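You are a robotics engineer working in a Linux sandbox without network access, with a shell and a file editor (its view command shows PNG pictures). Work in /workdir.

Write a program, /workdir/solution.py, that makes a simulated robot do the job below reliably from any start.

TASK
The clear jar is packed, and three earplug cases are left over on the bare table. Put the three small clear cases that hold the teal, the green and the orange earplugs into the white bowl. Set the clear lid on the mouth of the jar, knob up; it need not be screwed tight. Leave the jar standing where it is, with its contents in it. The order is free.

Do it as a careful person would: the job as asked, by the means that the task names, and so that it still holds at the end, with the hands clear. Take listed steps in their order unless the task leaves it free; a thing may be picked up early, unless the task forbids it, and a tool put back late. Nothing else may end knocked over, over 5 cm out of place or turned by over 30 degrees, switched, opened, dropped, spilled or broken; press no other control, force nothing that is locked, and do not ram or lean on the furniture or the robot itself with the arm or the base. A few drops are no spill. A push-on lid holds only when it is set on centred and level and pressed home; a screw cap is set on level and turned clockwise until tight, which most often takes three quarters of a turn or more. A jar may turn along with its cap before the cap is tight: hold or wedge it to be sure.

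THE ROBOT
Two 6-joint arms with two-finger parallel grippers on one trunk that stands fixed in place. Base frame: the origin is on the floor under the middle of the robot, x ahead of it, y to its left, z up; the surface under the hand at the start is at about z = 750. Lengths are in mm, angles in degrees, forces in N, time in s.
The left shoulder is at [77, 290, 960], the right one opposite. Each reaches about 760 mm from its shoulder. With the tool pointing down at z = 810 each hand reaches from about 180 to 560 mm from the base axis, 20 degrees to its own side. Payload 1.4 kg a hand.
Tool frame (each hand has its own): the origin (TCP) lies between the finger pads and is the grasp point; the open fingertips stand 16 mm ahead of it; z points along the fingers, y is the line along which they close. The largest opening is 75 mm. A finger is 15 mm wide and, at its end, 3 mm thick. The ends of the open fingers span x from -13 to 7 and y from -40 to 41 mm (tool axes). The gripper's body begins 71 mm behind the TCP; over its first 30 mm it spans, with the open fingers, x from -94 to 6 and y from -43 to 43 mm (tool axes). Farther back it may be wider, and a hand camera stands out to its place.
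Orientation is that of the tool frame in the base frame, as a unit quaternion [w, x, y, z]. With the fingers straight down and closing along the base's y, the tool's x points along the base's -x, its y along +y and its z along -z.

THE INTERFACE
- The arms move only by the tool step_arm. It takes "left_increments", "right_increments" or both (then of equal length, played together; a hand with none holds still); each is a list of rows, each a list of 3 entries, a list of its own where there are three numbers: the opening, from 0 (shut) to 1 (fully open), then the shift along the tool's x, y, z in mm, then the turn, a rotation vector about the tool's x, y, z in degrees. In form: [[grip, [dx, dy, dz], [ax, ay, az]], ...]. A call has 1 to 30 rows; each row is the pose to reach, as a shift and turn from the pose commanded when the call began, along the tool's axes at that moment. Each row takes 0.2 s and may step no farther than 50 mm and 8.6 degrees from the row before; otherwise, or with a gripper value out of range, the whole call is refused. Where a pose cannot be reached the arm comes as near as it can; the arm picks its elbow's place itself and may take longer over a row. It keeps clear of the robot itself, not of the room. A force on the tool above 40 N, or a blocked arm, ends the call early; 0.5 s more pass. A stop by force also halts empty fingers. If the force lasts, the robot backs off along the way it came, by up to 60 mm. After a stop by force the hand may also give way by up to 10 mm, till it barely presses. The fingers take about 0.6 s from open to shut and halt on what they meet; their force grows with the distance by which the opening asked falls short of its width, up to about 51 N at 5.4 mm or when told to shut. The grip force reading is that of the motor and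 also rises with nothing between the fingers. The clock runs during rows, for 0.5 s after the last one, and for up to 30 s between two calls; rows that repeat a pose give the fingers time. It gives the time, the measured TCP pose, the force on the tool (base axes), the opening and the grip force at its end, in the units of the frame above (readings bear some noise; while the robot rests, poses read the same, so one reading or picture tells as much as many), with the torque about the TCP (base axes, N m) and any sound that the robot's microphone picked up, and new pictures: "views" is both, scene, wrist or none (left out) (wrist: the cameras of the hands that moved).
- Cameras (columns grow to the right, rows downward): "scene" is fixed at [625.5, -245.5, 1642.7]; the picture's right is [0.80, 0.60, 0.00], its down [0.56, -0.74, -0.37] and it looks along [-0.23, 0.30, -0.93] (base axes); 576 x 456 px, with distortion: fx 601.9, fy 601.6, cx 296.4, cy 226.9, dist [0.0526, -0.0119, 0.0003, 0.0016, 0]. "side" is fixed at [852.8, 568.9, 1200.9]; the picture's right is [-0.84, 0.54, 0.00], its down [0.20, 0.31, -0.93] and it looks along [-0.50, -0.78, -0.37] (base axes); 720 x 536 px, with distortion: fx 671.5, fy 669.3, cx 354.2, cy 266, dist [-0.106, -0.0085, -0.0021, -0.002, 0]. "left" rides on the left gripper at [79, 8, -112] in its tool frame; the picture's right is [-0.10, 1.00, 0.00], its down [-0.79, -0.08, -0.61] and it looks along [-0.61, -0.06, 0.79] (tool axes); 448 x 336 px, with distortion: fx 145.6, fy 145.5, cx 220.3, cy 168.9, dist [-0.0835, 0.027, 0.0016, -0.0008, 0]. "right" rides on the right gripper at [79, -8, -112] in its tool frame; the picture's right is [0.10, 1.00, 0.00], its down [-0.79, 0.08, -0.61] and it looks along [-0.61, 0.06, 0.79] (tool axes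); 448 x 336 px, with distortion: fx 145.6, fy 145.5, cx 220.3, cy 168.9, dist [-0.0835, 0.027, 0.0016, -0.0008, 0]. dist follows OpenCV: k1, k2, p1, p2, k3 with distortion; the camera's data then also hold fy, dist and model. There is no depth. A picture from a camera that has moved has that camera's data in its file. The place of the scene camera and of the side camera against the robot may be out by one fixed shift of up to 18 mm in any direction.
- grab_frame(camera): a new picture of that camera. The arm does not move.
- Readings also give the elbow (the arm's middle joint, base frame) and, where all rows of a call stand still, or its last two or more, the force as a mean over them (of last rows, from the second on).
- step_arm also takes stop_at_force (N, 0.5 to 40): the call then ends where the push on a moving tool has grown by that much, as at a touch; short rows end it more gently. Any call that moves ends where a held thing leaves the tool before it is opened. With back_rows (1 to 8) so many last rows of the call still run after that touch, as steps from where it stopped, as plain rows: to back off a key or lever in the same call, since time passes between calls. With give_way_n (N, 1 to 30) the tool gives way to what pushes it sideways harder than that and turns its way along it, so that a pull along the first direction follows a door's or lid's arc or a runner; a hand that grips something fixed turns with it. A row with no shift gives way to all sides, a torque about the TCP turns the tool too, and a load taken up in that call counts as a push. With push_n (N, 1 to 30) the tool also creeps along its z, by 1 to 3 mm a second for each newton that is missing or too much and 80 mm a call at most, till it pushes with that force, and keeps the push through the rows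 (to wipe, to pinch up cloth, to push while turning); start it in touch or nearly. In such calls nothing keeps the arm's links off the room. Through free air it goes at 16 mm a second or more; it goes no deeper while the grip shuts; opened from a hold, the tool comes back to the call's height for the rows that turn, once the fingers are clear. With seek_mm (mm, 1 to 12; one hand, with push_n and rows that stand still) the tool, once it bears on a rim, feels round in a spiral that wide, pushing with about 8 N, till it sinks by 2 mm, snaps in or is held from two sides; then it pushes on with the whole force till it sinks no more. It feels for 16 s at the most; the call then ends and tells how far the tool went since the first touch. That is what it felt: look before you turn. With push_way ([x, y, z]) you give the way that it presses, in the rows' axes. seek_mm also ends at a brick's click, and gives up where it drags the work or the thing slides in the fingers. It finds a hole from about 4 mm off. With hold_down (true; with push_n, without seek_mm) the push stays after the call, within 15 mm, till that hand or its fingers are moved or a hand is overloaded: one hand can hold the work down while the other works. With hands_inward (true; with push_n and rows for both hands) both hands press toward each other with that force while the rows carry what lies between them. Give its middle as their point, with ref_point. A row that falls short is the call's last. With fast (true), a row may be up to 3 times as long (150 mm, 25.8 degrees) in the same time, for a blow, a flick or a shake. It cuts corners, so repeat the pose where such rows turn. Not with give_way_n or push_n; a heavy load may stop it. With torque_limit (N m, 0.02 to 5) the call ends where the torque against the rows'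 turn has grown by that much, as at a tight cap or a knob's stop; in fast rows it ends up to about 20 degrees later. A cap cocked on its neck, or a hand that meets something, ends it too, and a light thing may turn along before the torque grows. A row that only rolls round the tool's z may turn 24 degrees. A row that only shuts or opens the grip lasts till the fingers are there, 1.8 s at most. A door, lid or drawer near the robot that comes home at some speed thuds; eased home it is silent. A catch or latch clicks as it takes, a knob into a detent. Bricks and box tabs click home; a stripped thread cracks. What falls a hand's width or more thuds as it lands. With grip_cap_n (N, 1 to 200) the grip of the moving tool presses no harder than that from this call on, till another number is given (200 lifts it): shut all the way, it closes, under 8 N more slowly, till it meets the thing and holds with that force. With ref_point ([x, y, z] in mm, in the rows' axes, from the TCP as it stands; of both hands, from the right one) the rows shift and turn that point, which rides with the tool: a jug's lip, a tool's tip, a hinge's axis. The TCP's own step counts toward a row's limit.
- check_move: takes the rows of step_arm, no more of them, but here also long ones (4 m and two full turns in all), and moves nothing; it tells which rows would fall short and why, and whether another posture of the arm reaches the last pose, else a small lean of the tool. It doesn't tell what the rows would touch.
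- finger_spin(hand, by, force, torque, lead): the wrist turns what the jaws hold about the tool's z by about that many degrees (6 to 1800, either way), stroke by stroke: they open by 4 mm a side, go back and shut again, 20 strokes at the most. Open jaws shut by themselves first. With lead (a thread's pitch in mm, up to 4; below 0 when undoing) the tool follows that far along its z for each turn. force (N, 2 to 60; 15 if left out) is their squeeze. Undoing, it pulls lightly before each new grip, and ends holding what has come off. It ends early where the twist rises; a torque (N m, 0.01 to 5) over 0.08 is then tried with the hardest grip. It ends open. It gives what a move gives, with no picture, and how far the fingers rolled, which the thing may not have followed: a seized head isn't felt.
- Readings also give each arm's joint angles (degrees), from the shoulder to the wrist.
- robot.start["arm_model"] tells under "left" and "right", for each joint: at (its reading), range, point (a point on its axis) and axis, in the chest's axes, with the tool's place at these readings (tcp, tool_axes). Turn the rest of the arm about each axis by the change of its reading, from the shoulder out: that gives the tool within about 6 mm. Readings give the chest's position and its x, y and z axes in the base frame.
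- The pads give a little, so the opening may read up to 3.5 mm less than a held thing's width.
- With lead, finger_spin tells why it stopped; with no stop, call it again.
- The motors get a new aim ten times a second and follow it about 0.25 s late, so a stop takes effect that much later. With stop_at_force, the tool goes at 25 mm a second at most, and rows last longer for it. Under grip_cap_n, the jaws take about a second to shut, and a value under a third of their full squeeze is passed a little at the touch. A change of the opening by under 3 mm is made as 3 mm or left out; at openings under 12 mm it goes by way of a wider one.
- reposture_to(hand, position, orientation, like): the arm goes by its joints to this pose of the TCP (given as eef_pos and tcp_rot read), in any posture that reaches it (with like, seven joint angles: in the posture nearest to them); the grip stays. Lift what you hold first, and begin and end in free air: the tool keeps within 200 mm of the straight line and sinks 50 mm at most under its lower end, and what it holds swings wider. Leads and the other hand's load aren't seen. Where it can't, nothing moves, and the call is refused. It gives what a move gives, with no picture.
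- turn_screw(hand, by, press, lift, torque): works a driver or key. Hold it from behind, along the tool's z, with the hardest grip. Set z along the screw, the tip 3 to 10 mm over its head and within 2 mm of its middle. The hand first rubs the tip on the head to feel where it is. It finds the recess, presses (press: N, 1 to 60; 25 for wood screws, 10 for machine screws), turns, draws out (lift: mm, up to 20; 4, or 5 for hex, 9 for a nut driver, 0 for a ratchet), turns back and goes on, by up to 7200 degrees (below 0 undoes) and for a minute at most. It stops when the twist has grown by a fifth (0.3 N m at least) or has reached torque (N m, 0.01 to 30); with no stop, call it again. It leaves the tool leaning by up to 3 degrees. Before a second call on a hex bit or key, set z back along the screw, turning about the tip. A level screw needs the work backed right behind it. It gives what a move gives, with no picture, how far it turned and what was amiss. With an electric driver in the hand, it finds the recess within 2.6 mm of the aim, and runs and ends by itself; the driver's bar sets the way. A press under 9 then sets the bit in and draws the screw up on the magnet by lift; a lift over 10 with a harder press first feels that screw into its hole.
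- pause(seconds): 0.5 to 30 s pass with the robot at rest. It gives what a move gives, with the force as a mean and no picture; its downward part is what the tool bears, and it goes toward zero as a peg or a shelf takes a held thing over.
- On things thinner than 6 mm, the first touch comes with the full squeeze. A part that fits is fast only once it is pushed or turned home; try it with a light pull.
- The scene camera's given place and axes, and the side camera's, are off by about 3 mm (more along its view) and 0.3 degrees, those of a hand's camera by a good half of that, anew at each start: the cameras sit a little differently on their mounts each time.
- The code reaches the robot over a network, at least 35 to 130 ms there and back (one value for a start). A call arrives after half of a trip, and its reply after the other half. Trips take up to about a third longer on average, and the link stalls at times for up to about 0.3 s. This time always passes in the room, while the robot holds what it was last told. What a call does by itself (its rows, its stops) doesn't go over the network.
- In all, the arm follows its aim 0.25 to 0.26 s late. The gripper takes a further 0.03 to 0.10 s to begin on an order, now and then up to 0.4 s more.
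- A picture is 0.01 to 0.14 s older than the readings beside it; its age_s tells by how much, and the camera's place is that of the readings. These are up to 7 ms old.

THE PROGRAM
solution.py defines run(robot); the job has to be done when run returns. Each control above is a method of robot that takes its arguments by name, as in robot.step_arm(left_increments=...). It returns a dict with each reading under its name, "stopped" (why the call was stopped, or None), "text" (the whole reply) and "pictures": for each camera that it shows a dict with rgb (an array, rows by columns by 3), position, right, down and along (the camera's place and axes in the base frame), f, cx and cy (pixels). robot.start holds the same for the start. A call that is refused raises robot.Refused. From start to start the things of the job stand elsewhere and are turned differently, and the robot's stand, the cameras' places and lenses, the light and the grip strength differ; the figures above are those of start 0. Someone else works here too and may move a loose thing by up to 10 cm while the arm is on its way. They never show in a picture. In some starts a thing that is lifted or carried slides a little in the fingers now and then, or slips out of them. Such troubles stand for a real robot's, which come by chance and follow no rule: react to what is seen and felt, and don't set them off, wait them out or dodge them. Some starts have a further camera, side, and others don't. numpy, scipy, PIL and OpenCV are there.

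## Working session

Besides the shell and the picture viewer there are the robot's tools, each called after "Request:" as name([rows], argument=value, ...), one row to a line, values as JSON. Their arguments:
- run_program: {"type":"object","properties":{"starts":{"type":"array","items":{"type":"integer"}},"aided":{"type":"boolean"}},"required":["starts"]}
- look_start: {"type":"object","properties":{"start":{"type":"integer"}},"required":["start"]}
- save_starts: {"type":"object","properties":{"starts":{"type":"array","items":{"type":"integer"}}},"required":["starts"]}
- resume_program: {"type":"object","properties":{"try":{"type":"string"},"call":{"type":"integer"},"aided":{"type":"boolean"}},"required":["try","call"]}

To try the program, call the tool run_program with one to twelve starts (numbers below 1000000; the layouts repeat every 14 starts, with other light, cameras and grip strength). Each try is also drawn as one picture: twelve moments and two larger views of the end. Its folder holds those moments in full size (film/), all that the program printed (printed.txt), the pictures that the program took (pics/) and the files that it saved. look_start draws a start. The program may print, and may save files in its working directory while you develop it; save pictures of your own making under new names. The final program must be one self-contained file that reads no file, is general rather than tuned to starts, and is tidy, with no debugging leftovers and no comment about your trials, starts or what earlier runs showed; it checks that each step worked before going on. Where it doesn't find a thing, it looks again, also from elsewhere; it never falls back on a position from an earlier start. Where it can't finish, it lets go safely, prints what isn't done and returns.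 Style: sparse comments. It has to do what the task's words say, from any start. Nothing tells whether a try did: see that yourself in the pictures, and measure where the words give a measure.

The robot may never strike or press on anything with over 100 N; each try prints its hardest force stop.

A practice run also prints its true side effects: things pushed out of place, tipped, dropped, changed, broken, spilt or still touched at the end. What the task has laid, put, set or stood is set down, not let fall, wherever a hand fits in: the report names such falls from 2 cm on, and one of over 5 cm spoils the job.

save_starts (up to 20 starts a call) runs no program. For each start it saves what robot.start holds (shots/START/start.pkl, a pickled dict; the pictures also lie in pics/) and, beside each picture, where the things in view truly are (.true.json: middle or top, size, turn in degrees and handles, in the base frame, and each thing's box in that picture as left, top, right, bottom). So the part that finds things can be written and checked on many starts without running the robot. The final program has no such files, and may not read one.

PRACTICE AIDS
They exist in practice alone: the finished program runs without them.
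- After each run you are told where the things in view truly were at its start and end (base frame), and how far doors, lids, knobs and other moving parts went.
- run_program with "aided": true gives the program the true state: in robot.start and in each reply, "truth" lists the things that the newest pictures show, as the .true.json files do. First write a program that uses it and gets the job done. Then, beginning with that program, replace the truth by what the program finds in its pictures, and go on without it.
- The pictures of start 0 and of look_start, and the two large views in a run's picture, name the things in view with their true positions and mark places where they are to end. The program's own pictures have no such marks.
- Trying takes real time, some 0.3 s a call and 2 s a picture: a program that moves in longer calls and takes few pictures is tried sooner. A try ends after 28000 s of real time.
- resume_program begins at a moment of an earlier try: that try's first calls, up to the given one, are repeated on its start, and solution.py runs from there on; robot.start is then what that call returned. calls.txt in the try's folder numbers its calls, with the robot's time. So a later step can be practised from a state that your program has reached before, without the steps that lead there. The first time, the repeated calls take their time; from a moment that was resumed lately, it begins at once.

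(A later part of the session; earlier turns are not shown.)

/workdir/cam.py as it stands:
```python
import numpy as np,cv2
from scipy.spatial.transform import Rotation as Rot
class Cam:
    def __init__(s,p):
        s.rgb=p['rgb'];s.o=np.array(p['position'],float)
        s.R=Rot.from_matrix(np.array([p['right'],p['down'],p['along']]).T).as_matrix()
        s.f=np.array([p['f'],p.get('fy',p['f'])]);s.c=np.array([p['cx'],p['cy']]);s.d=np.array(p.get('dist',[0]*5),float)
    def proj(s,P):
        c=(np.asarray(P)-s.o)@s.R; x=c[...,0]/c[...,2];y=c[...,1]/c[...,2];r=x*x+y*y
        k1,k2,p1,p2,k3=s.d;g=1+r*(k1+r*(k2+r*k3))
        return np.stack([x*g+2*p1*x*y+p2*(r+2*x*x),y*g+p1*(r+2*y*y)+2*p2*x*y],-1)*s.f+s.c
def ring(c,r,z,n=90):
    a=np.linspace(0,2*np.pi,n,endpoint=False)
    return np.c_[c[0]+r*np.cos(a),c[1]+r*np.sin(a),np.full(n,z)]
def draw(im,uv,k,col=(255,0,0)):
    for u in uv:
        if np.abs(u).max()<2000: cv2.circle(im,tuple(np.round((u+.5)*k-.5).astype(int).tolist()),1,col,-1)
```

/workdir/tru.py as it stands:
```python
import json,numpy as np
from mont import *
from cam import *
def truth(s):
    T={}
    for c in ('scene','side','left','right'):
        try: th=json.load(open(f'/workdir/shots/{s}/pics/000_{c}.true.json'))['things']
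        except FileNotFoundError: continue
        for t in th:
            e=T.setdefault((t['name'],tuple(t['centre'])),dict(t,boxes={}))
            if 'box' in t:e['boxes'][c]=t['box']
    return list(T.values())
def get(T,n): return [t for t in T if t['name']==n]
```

View /workdir/v/a.png

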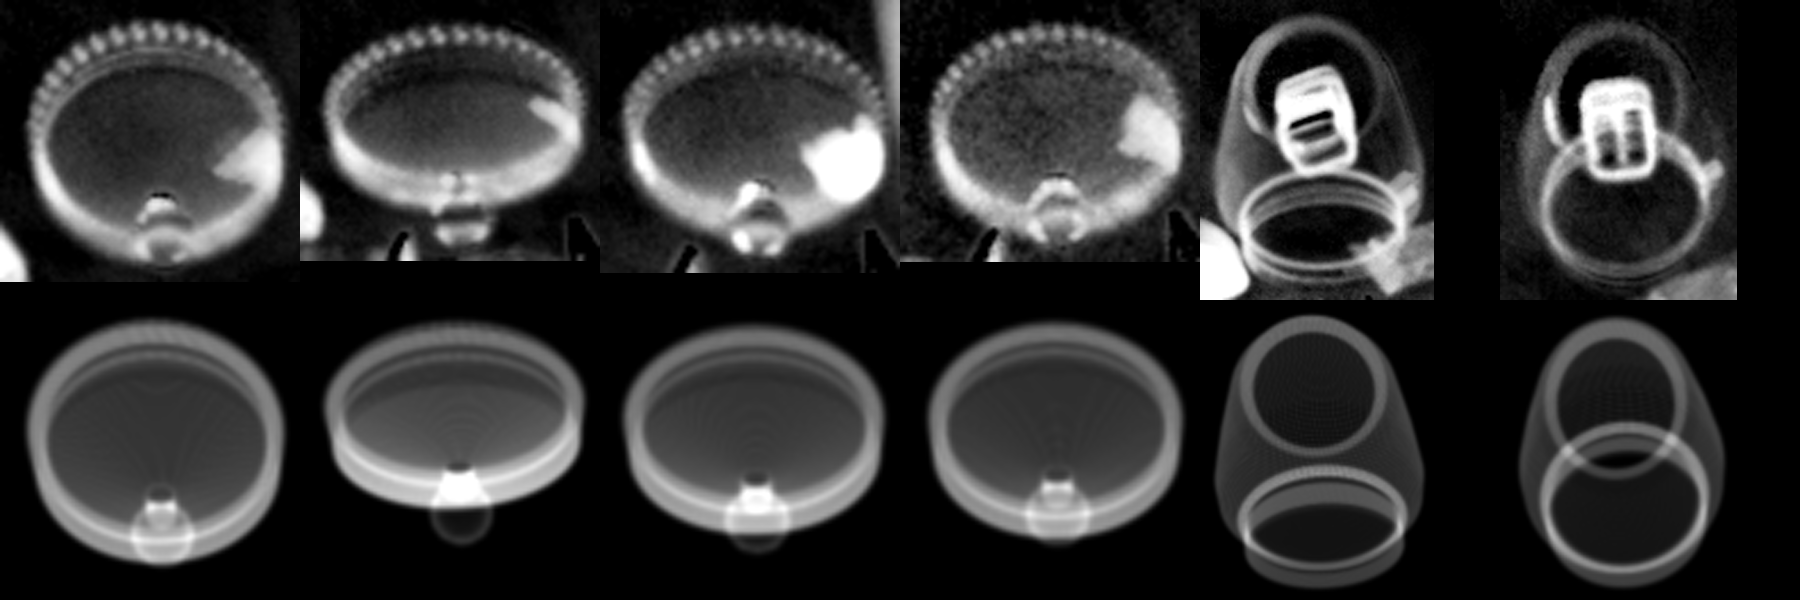

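```bash
cd /workdir; ls; wc -l *.py; cat vis.py; cat cal.py
```

```text
X.pkl
cal.py
cal.txt
cal2.py
cam.py
crops.py
dev.py
e1.py
e2.py
e3.py
kin.py
kin_c.py
mont.py
pics
runs
shape.json
shots
show.py
solution.py
start0
summ.py
tru.py
v
vis.py
  135 cal.py
   40 cal2.py
   17 cam.py
   18 crops.py
   35 dev.py
   22 e1.py
   53 e2.py
   13 e3.py
   41 kin.py
   24 kin_c.py
   11 mont.py
   11 show.py
   72 solution.py
   12 summ.py
   13 tru.py
  114 vis.py
  631 total
import cv2
import numpy as np
from scipy.spatial.transform import Rotation

TABLE = 750.0
UP = np.array([0.0, 0.0, 1.0])


def rot(degrees):
    return Rotation.from_rotvec(np.radians(degrees)).as_matrix()


def turn(matrix):
    return np.degrees(Rotation.from_matrix(matrix).as_rotvec())


def blur(image, sigma):
    return cv2.GaussianBlur(image, (0, 0), sigma)


def surface(profile, wall, limb=0.0, power=2.0, step=1.1, counts=None):
    """Rows of point, normal and two weights, for a profile of (radius, height) swept round z."""
    rows = []
    for k,((r0, z0), (r1, z1)) in enumerate(zip(profile, profile[1:])):
        length = np.hypot(r1 - r0, z1 - z0)
        n = int(np.ceil(length / step)) if counts is None else counts.setdefault((k,),int(np.ceil(length / step)))
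        for i,t in enumerate((np.arange(n) + 0.5) / n):
            r = r0 + t * (r1 - r0)
            m = int(7 * r / step) + 4
            if counts is not None: m=counts.setdefault((k,i),m)
            a = (np.arange(m) + 0.618 * len(rows)) * 2 * np.pi / m
            way = np.c_[np.cos(a), np.sin(a)]
            way /= (np.abs(way) ** power).sum(1, keepdims=True) ** (1 / power)
            out = np.sign(way) * np.abs(way) ** (power - 1)
            normal = np.c_[out * (z1 - z0), np.full(m, r0 - r1)] / length
            size = np.linalg.norm(normal, axis=1, keepdims=True)
            area = size * (way ** 2).sum(1, keepdims=True) * 2 * np.pi * r / m * length / n
            rows.append(np.c_[r * way, np.full(m, z0 + t * (z1 - z0)), normal / size, area * wall, area * limb])
    return np.vstack(rows).astype(np.float32)


def hoop(r, z, size, wall, counts=None):
    return surface([(r + size * np.cos(a), z + size * np.sin(a)) for a in np.arange(7) * np.pi / 3], wall, step=1.4, counts=counts)


class View:
    def __init__(self, picture):
        self.rgb = picture["rgb"]
        self.origin = np.array(picture["position"], float)
        axes = np.array([picture["right"], picture["down"], picture["along"]]).T
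        self.axes = Rotation.from_matrix(axes).as_matrix()
        self.focal = np.array([picture["f"], picture.get("fy", picture["f"])])
        self.centre = np.array([picture["cx"], picture["cy"]])
        self.dist = np.array(picture.get("dist", [0.0] * 5), float)
        colour = self.rgb.astype(np.float32) + 3
        total = colour.sum(2)
        self.tints = [colour[..., 2] / total, (colour[..., 0] - colour[..., 1]) / total]
        self.clear = np.ones(total.shape, np.float32)
        self.cache = {}

    def pixels(self, local):
        depth = np.maximum(local[..., 2], 1.0)
        x, y = local[..., 0] / depth, local[..., 1] / depth
        r = x * x + y * y
        k1, k2, p1, p2, k3 = self.dist.tolist()
        s = np.minimum(r, 4.0)
        gain = 1 + s * (k1 + s * (k2 + s * k3)) + 2 * (p1 * y + p2 * x)
        (fx, fy), (cx, cy) = self.focal.tolist(), self.centre.tolist()
        return (x * gain + p2 * r) * fx + cx, (y * gain + p1 * r) * fy + cy

    def project(self, points):
        return np.stack(self.pixels((np.asarray(points) - self.origin) @ self.axes), -1)

    def ray(self, pixel):
        flat = (np.asarray(pixel, float) - self.centre) / self.focal
        flat = cv2.undistortPoints(flat.reshape(1, 1, 2), np.eye(3), self.dist).ravel()
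        return self.axes @ np.append(flat, 1.0)

    def on_level(self, pixel, z):
        ray = self.ray(pixel)
        return self.origin + ray * (z - self.origin[2]) / ray[2]

    def edges(self, channel, sigma):
        if (channel, sigma) not in self.cache:
            self.cache[channel, sigma] = edge_field(self.tints[channel], sigma)
        return self.cache[channel, sigma]

    def draw(self, cloud, place, axes, box):
        """The tint that a posed cloud adds to the pixels of the box."""
        left, top, right, bottom = box
        w, h = right - left + 2, bottom - top + 2
        axes = (axes.T @ self.axes).astype(np.float32)
        local = cloud[:, :3] @ axes + ((place - self.origin) @ self.axes).astype(np.float32)
        u, v = self.pixels(local)
        u, v = u - (left - 1), v - (top - 1)
        far = np.sqrt(np.einsum("ij,ij->i", local, local))
        facing = np.abs(np.einsum("ij,ij->i", cloud[:, 3:6] @ axes, local)) / far
        weight = facing * (cloud[:, 6] + cloud[:, 7] * (1 - facing) ** 2)
        weight *= far * float(self.focal.prod()) / np.maximum(local[:, 2], 20) ** 3
        keep = (u >= 0) & (v >= 0) & (u < w - 1) & (v < h - 1)
        u, v, weight = u[keep], v[keep], weight[keep]
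        i, j = u.astype(int), v.astype(int)
        u, v, at = u - i, v - j, j * w + i
        image = sum(np.bincount(at + shift, weight * share, w * h) for shift, share in
                    ((0, (1 - u) * (1 - v)), (1, u * (1 - v)), (w, (1 - u) * v), (w + 1, u * v)))
        return image.reshape(h, w)[1:-1, 1:-1].astype(np.float32)


def edge_field(image, sigma, floor=0.004):
    """Gradients, scaled by their local strength so that faint glass counts as much as bright things."""
    smooth = blur(image, sigma)
    field = np.dstack([cv2.Sobel(smooth, cv2.CV_32F, 1, 0), cv2.Sobel(smooth, cv2.CV_32F, 0, 1)]) * (sigma / 8)
    power = blur(field[..., 0] ** 2 + field[..., 1] ** 2, 1.5 * sigma + 1)
    return field / np.sqrt(power + floor ** 2)[..., None]
from vis import *
import pickle,glob,json,os
from tru import truth,get,load,mont,save
np.set_printoptions(precision=2,suppress=True,linewidth=200)
# shape parameters: name -> (value, step)
SH0=dict(
 jar=dict(r1=(33,.4),r2=(39.5,.4),z2=(1.8,.4),r3=(44.5,.4),r4=(47.5,.4),r5=(49.2,.4),r6=(46.9,.4),z7=(83,.4),r7=(35,.4),wall=(.01,0),limb=(.01,0),neck=(.008,0),heel=(.02,0),
   fr=(37,.3),fz=(84.8,.3),fs=(1.3,.15),fw=(.025,0),tr=(35.8,.3),tz0=(89.4,.4),tz1=(97.7,.4),tw=(.012,0)),
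 lid=dict(br=(38.3,.3),bz=(1.7,.3),bs=(1.5,.15),bw=(.025,0),sr=(38,.3),sr2=(37.5,.3),sz=(13,.4),sw=(.02,0),sl=(.03,0),d0=(34,.4),d1=(16,.4),d2=(20,.4),dw=(.02,0),dl=(.1,0),tr=(36,.3),tz=(6,.4),tw=(.007,0),
   nw=(.027,0),kz=(35,.4),kr=(8.8,.3),kw=(.004,0),kl=(.03,0)),
 case=dict(r0=(15.5,.3),r1=(17.8,.3),r3=(14.5,.3),h=(18.3,.4),pw=(4.7,.3),w=(.05,0),l=(.03,0),pr=(5.4,.3),pl=(10.8,.4),py=(6.65,.3),pz=(8.4,.4)),
 bowl=dict(r=(60,.3),z=(45.3,.4)))
COUNTS={}
def ball(r,z): return [(r*np.sin(a),z-r*np.cos(a)) for a in np.linspace(0,np.pi,9)]
def build(kind,p):
    c=lambda k:COUNTS.setdefault((kind,k),{})
    g=type('P',(),p)
    if kind=='jar':
        return [np.vstack([surface([(g.r2,g.z2),(g.r3,12),(g.r4,42),(g.r5,66),(g.r6,77),(g.r7,g.z7)],g.wall,g.limb,step=1.6,counts=c(0)),
            surface([(g.r1,1),(g.r2,g.z2)],g.heel,counts=c(1)),surface([(35,g.z7),(35,100)],g.neck,g.limb,counts=c(2)),hoop(g.fr,g.fz,g.fs,g.fw,c(3)),
            surface([(g.tr,g.tz0),(g.tr,g.tz1)],g.tw,counts=c(4))])]
    if kind=='lid':
        return [np.vstack([hoop(g.br,g.bz,g.bs,g.bw,c(0)),surface([(g.sr,2),(g.sr2,g.sz)],g.sw,g.sl,counts=c(1)),surface([(g.sr2,g.sz),(g.d0,g.d1),(4,g.d2)],g.dw,g.dl,counts=c(2)),hoop(g.tr,g.tz,1,g.tw,c(3)),
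            surface([(4.5,g.d2),(4.5,28)],g.nw,counts=c(4)),surface(ball(g.kr,g.kz),g.kw,g.kl,counts=c(5))])]
    if kind=='case':
        shell=surface([(0,0),(g.r0,0),(g.r1,3),(g.r1,g.h-4),(g.r3,g.h),(0,g.h)],g.w,g.l,g.pw,.8,c(0))
        plug=surface([(0,-g.pl),(g.pr-1,-g.pl),(g.pr,-g.pl+4),(g.pr,g.pl-4),(g.pr-1,g.pl),(0,g.pl)],.08,step=.8,counts=c(3))[:,[0,2,1,3,5,4,6,7]]
        return [shell,np.vstack([plug+np.float32([s*g.py,0,g.pz,0,0,0,0,0]) for s in(-1,1)])]
    if kind=='bowl': return [surface([(0,g.z),(g.r,g.z)],.17,step=1.3,counts=c(0))]
def hull(v,pts,val=0,grow=0):
    loc=(pts-v.origin)@v.axes; pts=pts[loc[:,2]>5]
    h=cv2.convexHull(np.clip(v.project(pts),-2000,2000).round().astype(np.int32))
    m=np.zeros(v.clear.shape,np.uint8);cv2.fillConvexPoly(m,h,1)
    if grow: m=cv2.dilate(m,cv2.getStructuringElement(cv2.MORPH_ELLIPSE,(2*grow+1,)*2))
    return m
def fingers(v,r,h):
    q=r[h+'_tcp_rot'];R=Rotation.from_quat([*q[1:],q[0]]).as_matrix();p=np.array(r[h+'_eef_pos']);w=r[h+'_opening']/2
    m=0
    for s in(-1,1):
        P=np.array([(x,s*(w+y),z) for x,y,z in[(6,-1,17),(6,4,17),(-4,-1,17),(-4,4,17),(8,-1,-71),(8,22,-71),(-94,-1,-71),(-94,22,-71)]])
        m=m|hull(v,P@R.T+p,grow=3)
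    P=np.array([(x,y,z) for x in(-94,6) for y in(-50,50) for z in(-68,-110)])
    return 1-(m|hull(v,P@R.T+p,grow=3))
def things(T):
    o=[]
    cases=[t for t in T if t['name']=='earplug case']
    for t in T:
        k={'knobbed jar':'jar','jar lid':'lid','earplug case':'case','bowl':'bowl'}.get(t['name'])
        if k: o.append(dict(kind=k,p=np.array([*t['centre'][:2],750.]),R=rot([0,0,t['yaw']]),sign=1 if k=='case' and t['centre'][0]==min(c['centre'][0] for c in cases) else -1))
    return o
def pictures():
    out=[]
    for f in sorted(glob.glob('runs/003_start*/pics.pkl')):
        s=int(f.split('start')[1].split('/')[0]);O=things(truth(s))
        for t,c,r in pickle.load(open(f,'rb'))[1]:
            if c=='side':continue
            out.append(dict(s=s,tag=t,c=c,r=r,O=O))
    for s in range(20):
        d=load(s)
        for c in('side','scene'): out.append(dict(s=s,tag='start',c=c,r=d,O=things(truth(s))))
    return out
def posed(o,x,piv):
    R=rot(x[3:6]);return R@(o['p']-piv)+piv+x[:3],R@o['R']
def boxof(v,M,p,R,pad):
    P=M[0][::23,:3]@R.T+p
    if ((P-v.origin)@v.axes)[:,2].min()<40:return None
    uv=v.project(P);H,W=v.clear.shape
    if not(20<uv[:,0].mean()<W-20 and 10<uv[:,1].mean()<H-10):return None
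    return (max(0,int(uv[:,0].min()-pad)),max(0,int(uv[:,1].min()-pad)),min(W,int(uv[:,0].max()+pad)),min(H,int(uv[:,1].max()+pad)))
def model_field(v,M,o,p,R,box,sig):
    return np.dstack([edge_field(blur(v.draw(c,p,R,box),.7)*(o['sign'] if k else 1),sig) for k,c in enumerate(M)])
def setup(v,M,o,p,R,sig):
    box=boxof(v,M,p,R,4+3*sig)
    if box is None:return None
    l,t,r,b=box;w=v.clear.copy()
    if o['kind']=='jar':
        a=np.linspace(0,6.28,16);w*=1-hull(v,np.array([(23*np.cos(x),23*np.sin(x),z) for x in a for z in(1,39)])@R.T+p,grow=2)
    w=w[t:b,l:r,None]
    if w.mean()<.35:return None
    return box,w,np.dstack([v.edges(k,sig)[t:b,l:r] for k in range(len(M))])
def fitcam(v,MS,O,x,piv,prior,sigs):
    for sig in sigs:
        H=np.diag(1/prior**2);g=-x/prior**2;sc={}
        for i,o in enumerate(O):
            M=MS[o['kind']];S=setup(v,M,o,*posed(o,x,piv),sig)
            if S is None:continue
            box,w,I=S;f=lambda y:(model_field(v,M,o,*posed(o,y,piv),box,sig)*w).ravel()
            m=f(x);I=(I*w).ravel();k=I@m/(m@m+1e-6);sc[i]=k
            d=np.linalg.norm(v.origin-o['p'])/v.focal[0]*.3
            st=[d,d,d,.1,.1,.1];J=np.array([(f(x+np.eye(6)[j]*st[j])-f(x-np.eye(6)[j]*st[j]))/2/st[j] for j in range(6)])
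            if k<.15:continue
            a=1/(3*sig**2);H+=a*k*k*J@J.T;g+=a*k*J@(I-k*m)
        x=x+np.linalg.solve(H,g)
    return x,sc
def coarse(v,MS,O,piv,rng=45):
    sig=2.5;H,W=v.clear.shape;acc=0
    for o in O:
        M=MS[o['kind']];box=boxof(v,M,o['p'],o['R'],10)
        if box is None:continue
        m=model_field(v,M,o,o['p'],o['R'],box,sig);l,t,r,b=box
        I=np.dstack([v.edges(k,sig)*v.clear[...,None] for k in range(len(M))]);I=np.pad(I,((rng,rng),(rng,rng),(0,0)))[t:b+2*rng,l:r+2*rng]
        c=cv2.matchTemplate(I,m,cv2.TM_CCORR)/(m*m).sum()
        acc=acc+cv2.dilate(np.maximum(c,0),np.ones((7,7)))**2
    j,i=np.unravel_index(blur(acc,2).argmax(),acc.shape)
    c=np.array([v.centre[0],v.centre[1]-50]);a=v.ray(c);b=v.ray(c+[i-rng,j-rng]);a/=np.linalg.norm(a);b/=np.linalg.norm(b)
    w=np.degrees(np.cross(a,b));R=rot(w)
    return np.r_[R@(piv-v.origin)+v.origin-piv,w]
def view(e):
    v=View(e['r']['pictures'][e['c']])
    if e['c'] in('left','right'): v.clear*=fingers(v,e['r'],e['c']);piv=np.array(e['r'][e['c']+'_eef_pos']);prior=np.array([20,20,20,6,6,6.])
    else: piv=np.array([450,0,750.]);prior=np.array([8,8,8,.3,.3,.3])
    return v,piv,prior
def params():
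    if os.path.exists('shape.json'):return json.load(open('shape.json'))
    return {k:{n:a[0] for n,a in d.items()} for k,d in SH0.items()}
def overlay(v,MS,O,x,piv):
    H,W=v.clear.shape;im=np.zeros((H,W),np.float32)
    for o in O:
        if boxof(v,MS[o['kind']],*posed(o,x,piv),0): im+=v.draw(MS[o['kind']][0],*posed(o,x,piv),(0,0,W,H))
    a=np.linalg.norm(edge_field(blur(im,.7),1),axis=2);b=np.linalg.norm(v.edges(0,1),axis=2)*(.4+.6*v.clear)
    return np.clip(np.dstack([a,b,b])*150,0,255).astype(np.uint8)
if __name__=='__main__':
    cv2.setNumThreads(1)
    sh=params();MS={k:build(k,sh[k]) for k in sh};print({k:[len(c) for c in m] for k,m in MS.items()})
    E=pictures();X=[];ov=[]
    for e in E:
        v,piv,prior=view(e)
        x=coarse(v,MS,e['O'],piv,45 if e['c'] in('left','right') else 12)
        if e['c'] in('side','scene'): x[3:]=0
        x,sc=fitcam(v,MS,e['O'],x,piv,prior,[5,5,3,3,3,2,2,1.3,1.3,1.3] if e['c'] in('left','right') else [2,2,1.3,1.3,1.3])
        X.append((x,sc))
        if e['c'] in('left','right'):
            print(e['s'],e['tag'],e['c'],x.round(1),{e['O'][i]['kind'][0]+str(i):round(float(k),2) for i,k in sc.items()},flush=True)
            if e['s']==0: ov.append(overlay(v,MS,e['O'],x,piv)[:230])
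    save('a',mont(ov,3,560));pickle.dump(X,open('X.pkl','wb'))
```

```bash
cd /workdir; cat kin_c.py; cat dev.py; cat e2.py; cat shape.json; cat mont.py tru.py
```

```text
class Kin:
    def __init__(s,start,hand):
        m=start['arm_model'][hand]; k=[0,1,3,4,5,6]
        s.q0=np.radians(m['at'])[k]; s.lim=np.radians(m['range'])[k]
        ax=np.array(start['chest axes']).T; o=np.array(start['chest position'])
        s.pt=np.array(m['point'])[k]@ax.T+o; s.ax=np.array(m['axis'])[k]@ax.T
        s.ax/=np.linalg.norm(s.ax,axis=1)[:,None]
        s.p=ax@np.array(m['tcp'])+o; s.R=ax@np.array(m['tool_axes']).T
    def fk(s,q):
        R=np.eye(3);t=np.zeros(3);A=[];P=[]
        for a,p,d in zip(s.ax,s.pt,q-s.q0):
            A.append(R@a);P.append(R@p+t)
            r=rot(a*d); t=t+R@(p-r@p); R=R@r
        return R@s.p+t,R@s.R,np.array(A),np.array(P)
    def ik(s,p,R,q=None):
        q=s.q0.copy() if q is None else q.copy()
        for i in range(60):
            pp,RR,A,P=s.fk(q)
            e=np.r_[p-pp,200*Rot.from_matrix(R@RR.T).as_rotvec()]
            if np.linalg.norm(e)<.3:break
            J=np.vstack([np.cross(A,pp-P).T,200*A.T])
            dq=np.linalg.solve(J.T@J+100*np.eye(6),J.T@e)
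            q=np.clip(q+dq*min(1,.3/np.abs(dq).max()),s.lim[:,0],s.lim[:,1])
        return q,np.linalg.norm(e)
import numpy as np,pickle,time
from scipy.spatial.transform import Rotation as Rot
def rot(v): return Rot.from_rotvec(v).as_matrix()
def rv(R): return Rot.from_matrix(R).as_rotvec()
DOWN=np.diag([-1.,1,-1])
def tool(az,tilt,roll=0):
    return rot([0,0,np.radians(az)])@rot([0,-np.radians(tilt),0])@DOWN@rot([0,0,np.radians(roll)])
np.set_printoptions(precision=1,suppress=True,linewidth=200)
class Dev:
    def __init__(s,robot):
        s.r=robot;s.last=robot.start;s.log=[('start',robot.start)];s.grip={'left':1.,'right':1.}
        s.cmd={h:s.pose(h) for h in s.grip}
    def pose(s,h):
        q=s.last[h+'_tcp_rot']
        return np.array(s.last[h+'_eef_pos'],float),Rot.from_quat([*q[1:],q[0]]).as_matrix()
    def go(s,h,p=None,R=None,grip=None,step=30,hold=1,tag='',rel=False,**kw):
        p0,R0=s.pose(h) if rel else s.cmd[h]
        p=p0 if p is None else np.array(p,float);R=R0 if R is None else R
        if grip is not None:s.grip[h]=grip
        d=R0.T@(p-p0);a=np.degrees(rv(R0.T@R))
        n=int(max(1,np.ceil(np.linalg.norm(d)/step),np.ceil(np.linalg.norm(a)/7)))
        rows=[[s.grip[h],list(d*min(1,k/n)),list(a*min(1,k/n))] for k in range(1,n+1+hold)]
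        pc,Rc=s.cmd[h]
        s.cmd[h]=(pc+Rc@d,Rc@rot(np.radians(a)))
        s.last=s.r.step_arm(**{h+'_increments':rows},**kw)
        pm,Rm=s.pose(h)
        print(tag,h,'t',s.last['clock'],'goal',p,'meas',pm,'meas-cmd',pm-s.cmd[h][0],np.degrees(rv(Rm@s.cmd[h][1].T)),'F',s.last[h+'_wrist_force'],'open',s.last[h+'_opening'],s.last[h+'_grip_force'],'stop',s.last['stopped'])
        s.log.append((tag,s.last))
        return s.last
    def truth(s,name,rep=None):
        t=(rep or s.r.start)['truth']
        if isinstance(t,dict): t=t['things']
        return [x for x in t if x['name']==name]
    def save(s):
        pickle.dump(s.log,open('log.pkl','wb'))
BAND=np.radians([.12,.7,.35,.35,.12,.1])
def joints(D,h): return np.radians(D.last[h+'_joint angles'])[[0,1,3,4,5,6]]
def settle(D,K,h,p,R,tag,views='none',n=4,**kw):
    for i in range(n):
        pm,Rm=D.pose(h)
        if i and np.linalg.norm(pm-p)<1.2: break
        q=K.ik(pm,Rm,joints(D,h))[0];qs=K.ik(p,R,q)[0];lag=K.ik(*D.cmd[h],q)[0]-q
        e=qs-q;s=np.sign(e)
        d=np.where(np.abs(e)<np.radians(.06),lag,s*np.where((np.abs(e)<np.radians(2))&(i>0),np.maximum(s*lag,BAND),BAND))
        pc,Rc=K.fk(qs+d)[:2]
        D.go(h,pc,Rc,tag=tag,views='none',hold=2,**kw)
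        print('   err',i,D.pose(h)[0]-p,'e',np.degrees(e).round(2).tolist(),'lag',np.degrees(K.ik(*D.cmd[h],q)[0]-joints(D,h)).round(2).tolist())
def snap(D,c,tag):
    r=dict(D.last);g=D.r.grab_frame(camera=c);r['pictures']=g['pictures'];r['truth']=g['truth'];D.pics.append((tag,c,r))
def run(robot):
    import sys
    sys.stdout=open('out.txt','w')
    D=Dev(robot);D.pics=[];K={h:Kin(robot.start,h) for h in('left','right')}
    D.go('right',[240,-280,1000],tool(0,0),tag='park',views='none')
    D.go('left',[240,280,1000],tool(0,0),tag='park',views='none')
    snap(D,'scene','map');T=D.pics[-1][2]
    lid=np.array(D.truth('jar lid',T)[0]['centre']);jar=np.array(D.truth('knobbed jar',T)[0]['centre']);bowl=np.array(D.truth('bowl',T)[0]['centre'])
    def at(o,z,back=0): return np.array([o[0],o[1],z])-back*u
    u=np.zeros(3)
    def azim(h,p):
        d=p-K[h].pt[0];return np.degrees(np.arctan2(d[1],d[0]))
    h='right'
    for c in D.truth('earplug case',T):
        p=np.array(c['centre']);az=azim(h,p)
        roll=-((c['yaw']-90-az+90)%180-90)
        t=next(t for t in range(0,60,4) if K[h].ik(at(p,765),tool(az,t,roll))[1]<1)
        R=tool(az,t+2*(t>0),roll)
        D.go(h,at(p,930),R,tag='over',views='none')
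        settle(D,K[h],h,at(p,870),R,'case_hi',n=1);snap(D,h,'case_hi')
        if np.linalg.norm((jar-p)[:2])>150:
            settle(D,K[h],h,at(p,810),R,'case_lo',grip=.85);snap(D,h,'case_lo')
        D.go(h,at(p,930),R,tag='over',views='none')
    az=azim(h,bowl);t=next(t for t in range(0,60,4) if K[h].ik(at(bowl,840),tool(az,t,0))[1]<1)+4;R=tool(az,t)
    D.go(h,at(bowl,900),R,tag='over',views='none')
    settle(D,K[h],h,at(bowl,840),R,'bowl',grip=.47);snap(D,h,'bowl');snap(D,'side','bowl') if 'side' in robot.start['pictures'] else 0
    D.go(h,at(bowl,900),R,tag='over',views='none')
    D.go('right',[240,-280,1000],tool(0,0),tag='park',views='none')
    h='left';az=azim(h,jar);t=next(t for t in range(0,60,2) if K[h].ik(at(jar,940),tool(az,t,0))[1]<1)+4
    R=tool(az,t);u=np.array([np.cos(np.radians(az)),np.sin(np.radians(az)),0])
    D.go(h,at(lid,950),R,tag='over',views='none')
    settle(D,K[h],h,at(lid,870),R,'lid_hi',n=1);snap(D,h,'lid_hi')
    settle(D,K[h],h,at(lid,818,10),R,'lid_lo',grip=.6);snap(D,h,'lid_lo')
    D.go(h,at(lid,950),R,tag='over',views='none')
    settle(D,K[h],h,at(jar,940),R,'jar_hi',grip=.25);snap(D,h,'jar_hi')
    settle(D,K[h],h,at(jar,900),R,'jar_lo');snap(D,h,'jar_lo')
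    if 'side' in robot.start['pictures']: snap(D,'side','jar_lo')
    pickle.dump((robot.start,D.pics),open('pics.pkl','wb'))
    sys.stdout.close();sys.stdout=sys.__stdout__
{"jar": {"r1": 32.92377796054428, "r2": 39.55669986755218, "z2": 1.469853548002218, "r3": 44.39240993258163, "r4": 47.58508387072534, "r5": 49.02014503650252, "r6": 46.69093796684273, "z7": 83.3509611286943, "r7": 33.0992173684712, "wall": 0.009560911841478514, "limb": 0.009649355488802604, "neck": 0.004961266940278757, "heel": 0.031829313204909455, "fr": 36.85951848827051, "fz": 84.68314476752704, "fs": 2.008998023161906, "fw": 0.021632550929982647, "tr": 35.77349313788679, "tz0": 89.0255426570585, "tz1": 98.12696891195111, "tw": 0.02716190821209656}, "lid": {"br": 38.27697987679828, "bz": 1.5284694197703725, "bs": 2.8472081421188937, "bw": 0.015075278535465104, "sr": 40.104014867751715, "sr2": 37.958787820828384, "sz": 14.575833724482415, "sw": 0.026479479041055867, "sl": 0.010225748472491613, "d0": 35.67564835886027, "d1": 15.202112352247823, "d2": 18.546680194972748, "dw": 0.020668834912462648, "dl": 0.14281665705204588, "tr": 35.68292367588142, "tz": 6.659456581767866, "tw": 0.008762283778609678, "nw": 0.03086672125919286, "kz": 33.91890378455065, "kr": 9.337260128508369, "kw": 0.004243653939930022, "kl": 0.033174949376264196}, "case": {"r0": 15.2572760114559, "r1": 18.50897489231134, "r3": 14.707241015076029, "h": 17.885722569699745, "pw": 4.43640356003913, "w": 0.05954163368880112, "l": 0.016424216123959605, "pr": 5.32565780559683, "pl": 10.609901033739282, "py": 6.673591761739751, "pz": 8.280926201382597}, "bowl": {"r": 60.57605445717641, "z": 45.04256791345387}}import cv2,numpy as np,pickle
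def mont(ims,cols,w=None):
    if w: ims=[cv2.resize(i,(w,int(i.shape[0]*w/i.shape[1])),interpolation=cv2.INTER_AREA if w<i.shape[1] else cv2.INTER_CUBIC) for i in ims]
    H=max(i.shape[0] for i in ims);W=max(i.shape[1] for i in ims)
    rows=(len(ims)+cols-1)//cols
    o=np.zeros((H*rows,W*cols,3),np.uint8)
    for k,i in enumerate(ims):
        o[k//cols*H:k//cols*H+i.shape[0],k%cols*W:k%cols*W+i.shape[1]]=i
    return o
def load(s): return pickle.load(open(f'/workdir/shots/{s}/start.pkl','rb'))
def save(n,im): cv2.imwrite('/workdir/v/'+n+'.png',im[...,::-1])
import json,numpy as np
from mont import *
from cam import *
def truth(s):
    T={}
    for c in ('scene','side','left','right'):
        try: th=json.load(open(f'/workdir/shots/{s}/pics/000_{c}.true.json'))['things']
        except FileNotFoundError: continue
        for t in th:
            e=T.setdefault((t['name'],tuple(t['centre'])),dict(t,boxes={}))
            if 'box' in t:e['boxes'][c]=t['box']
    return list(T.values())
def get(T,n): return [t for t in T if t['name']==n]
```

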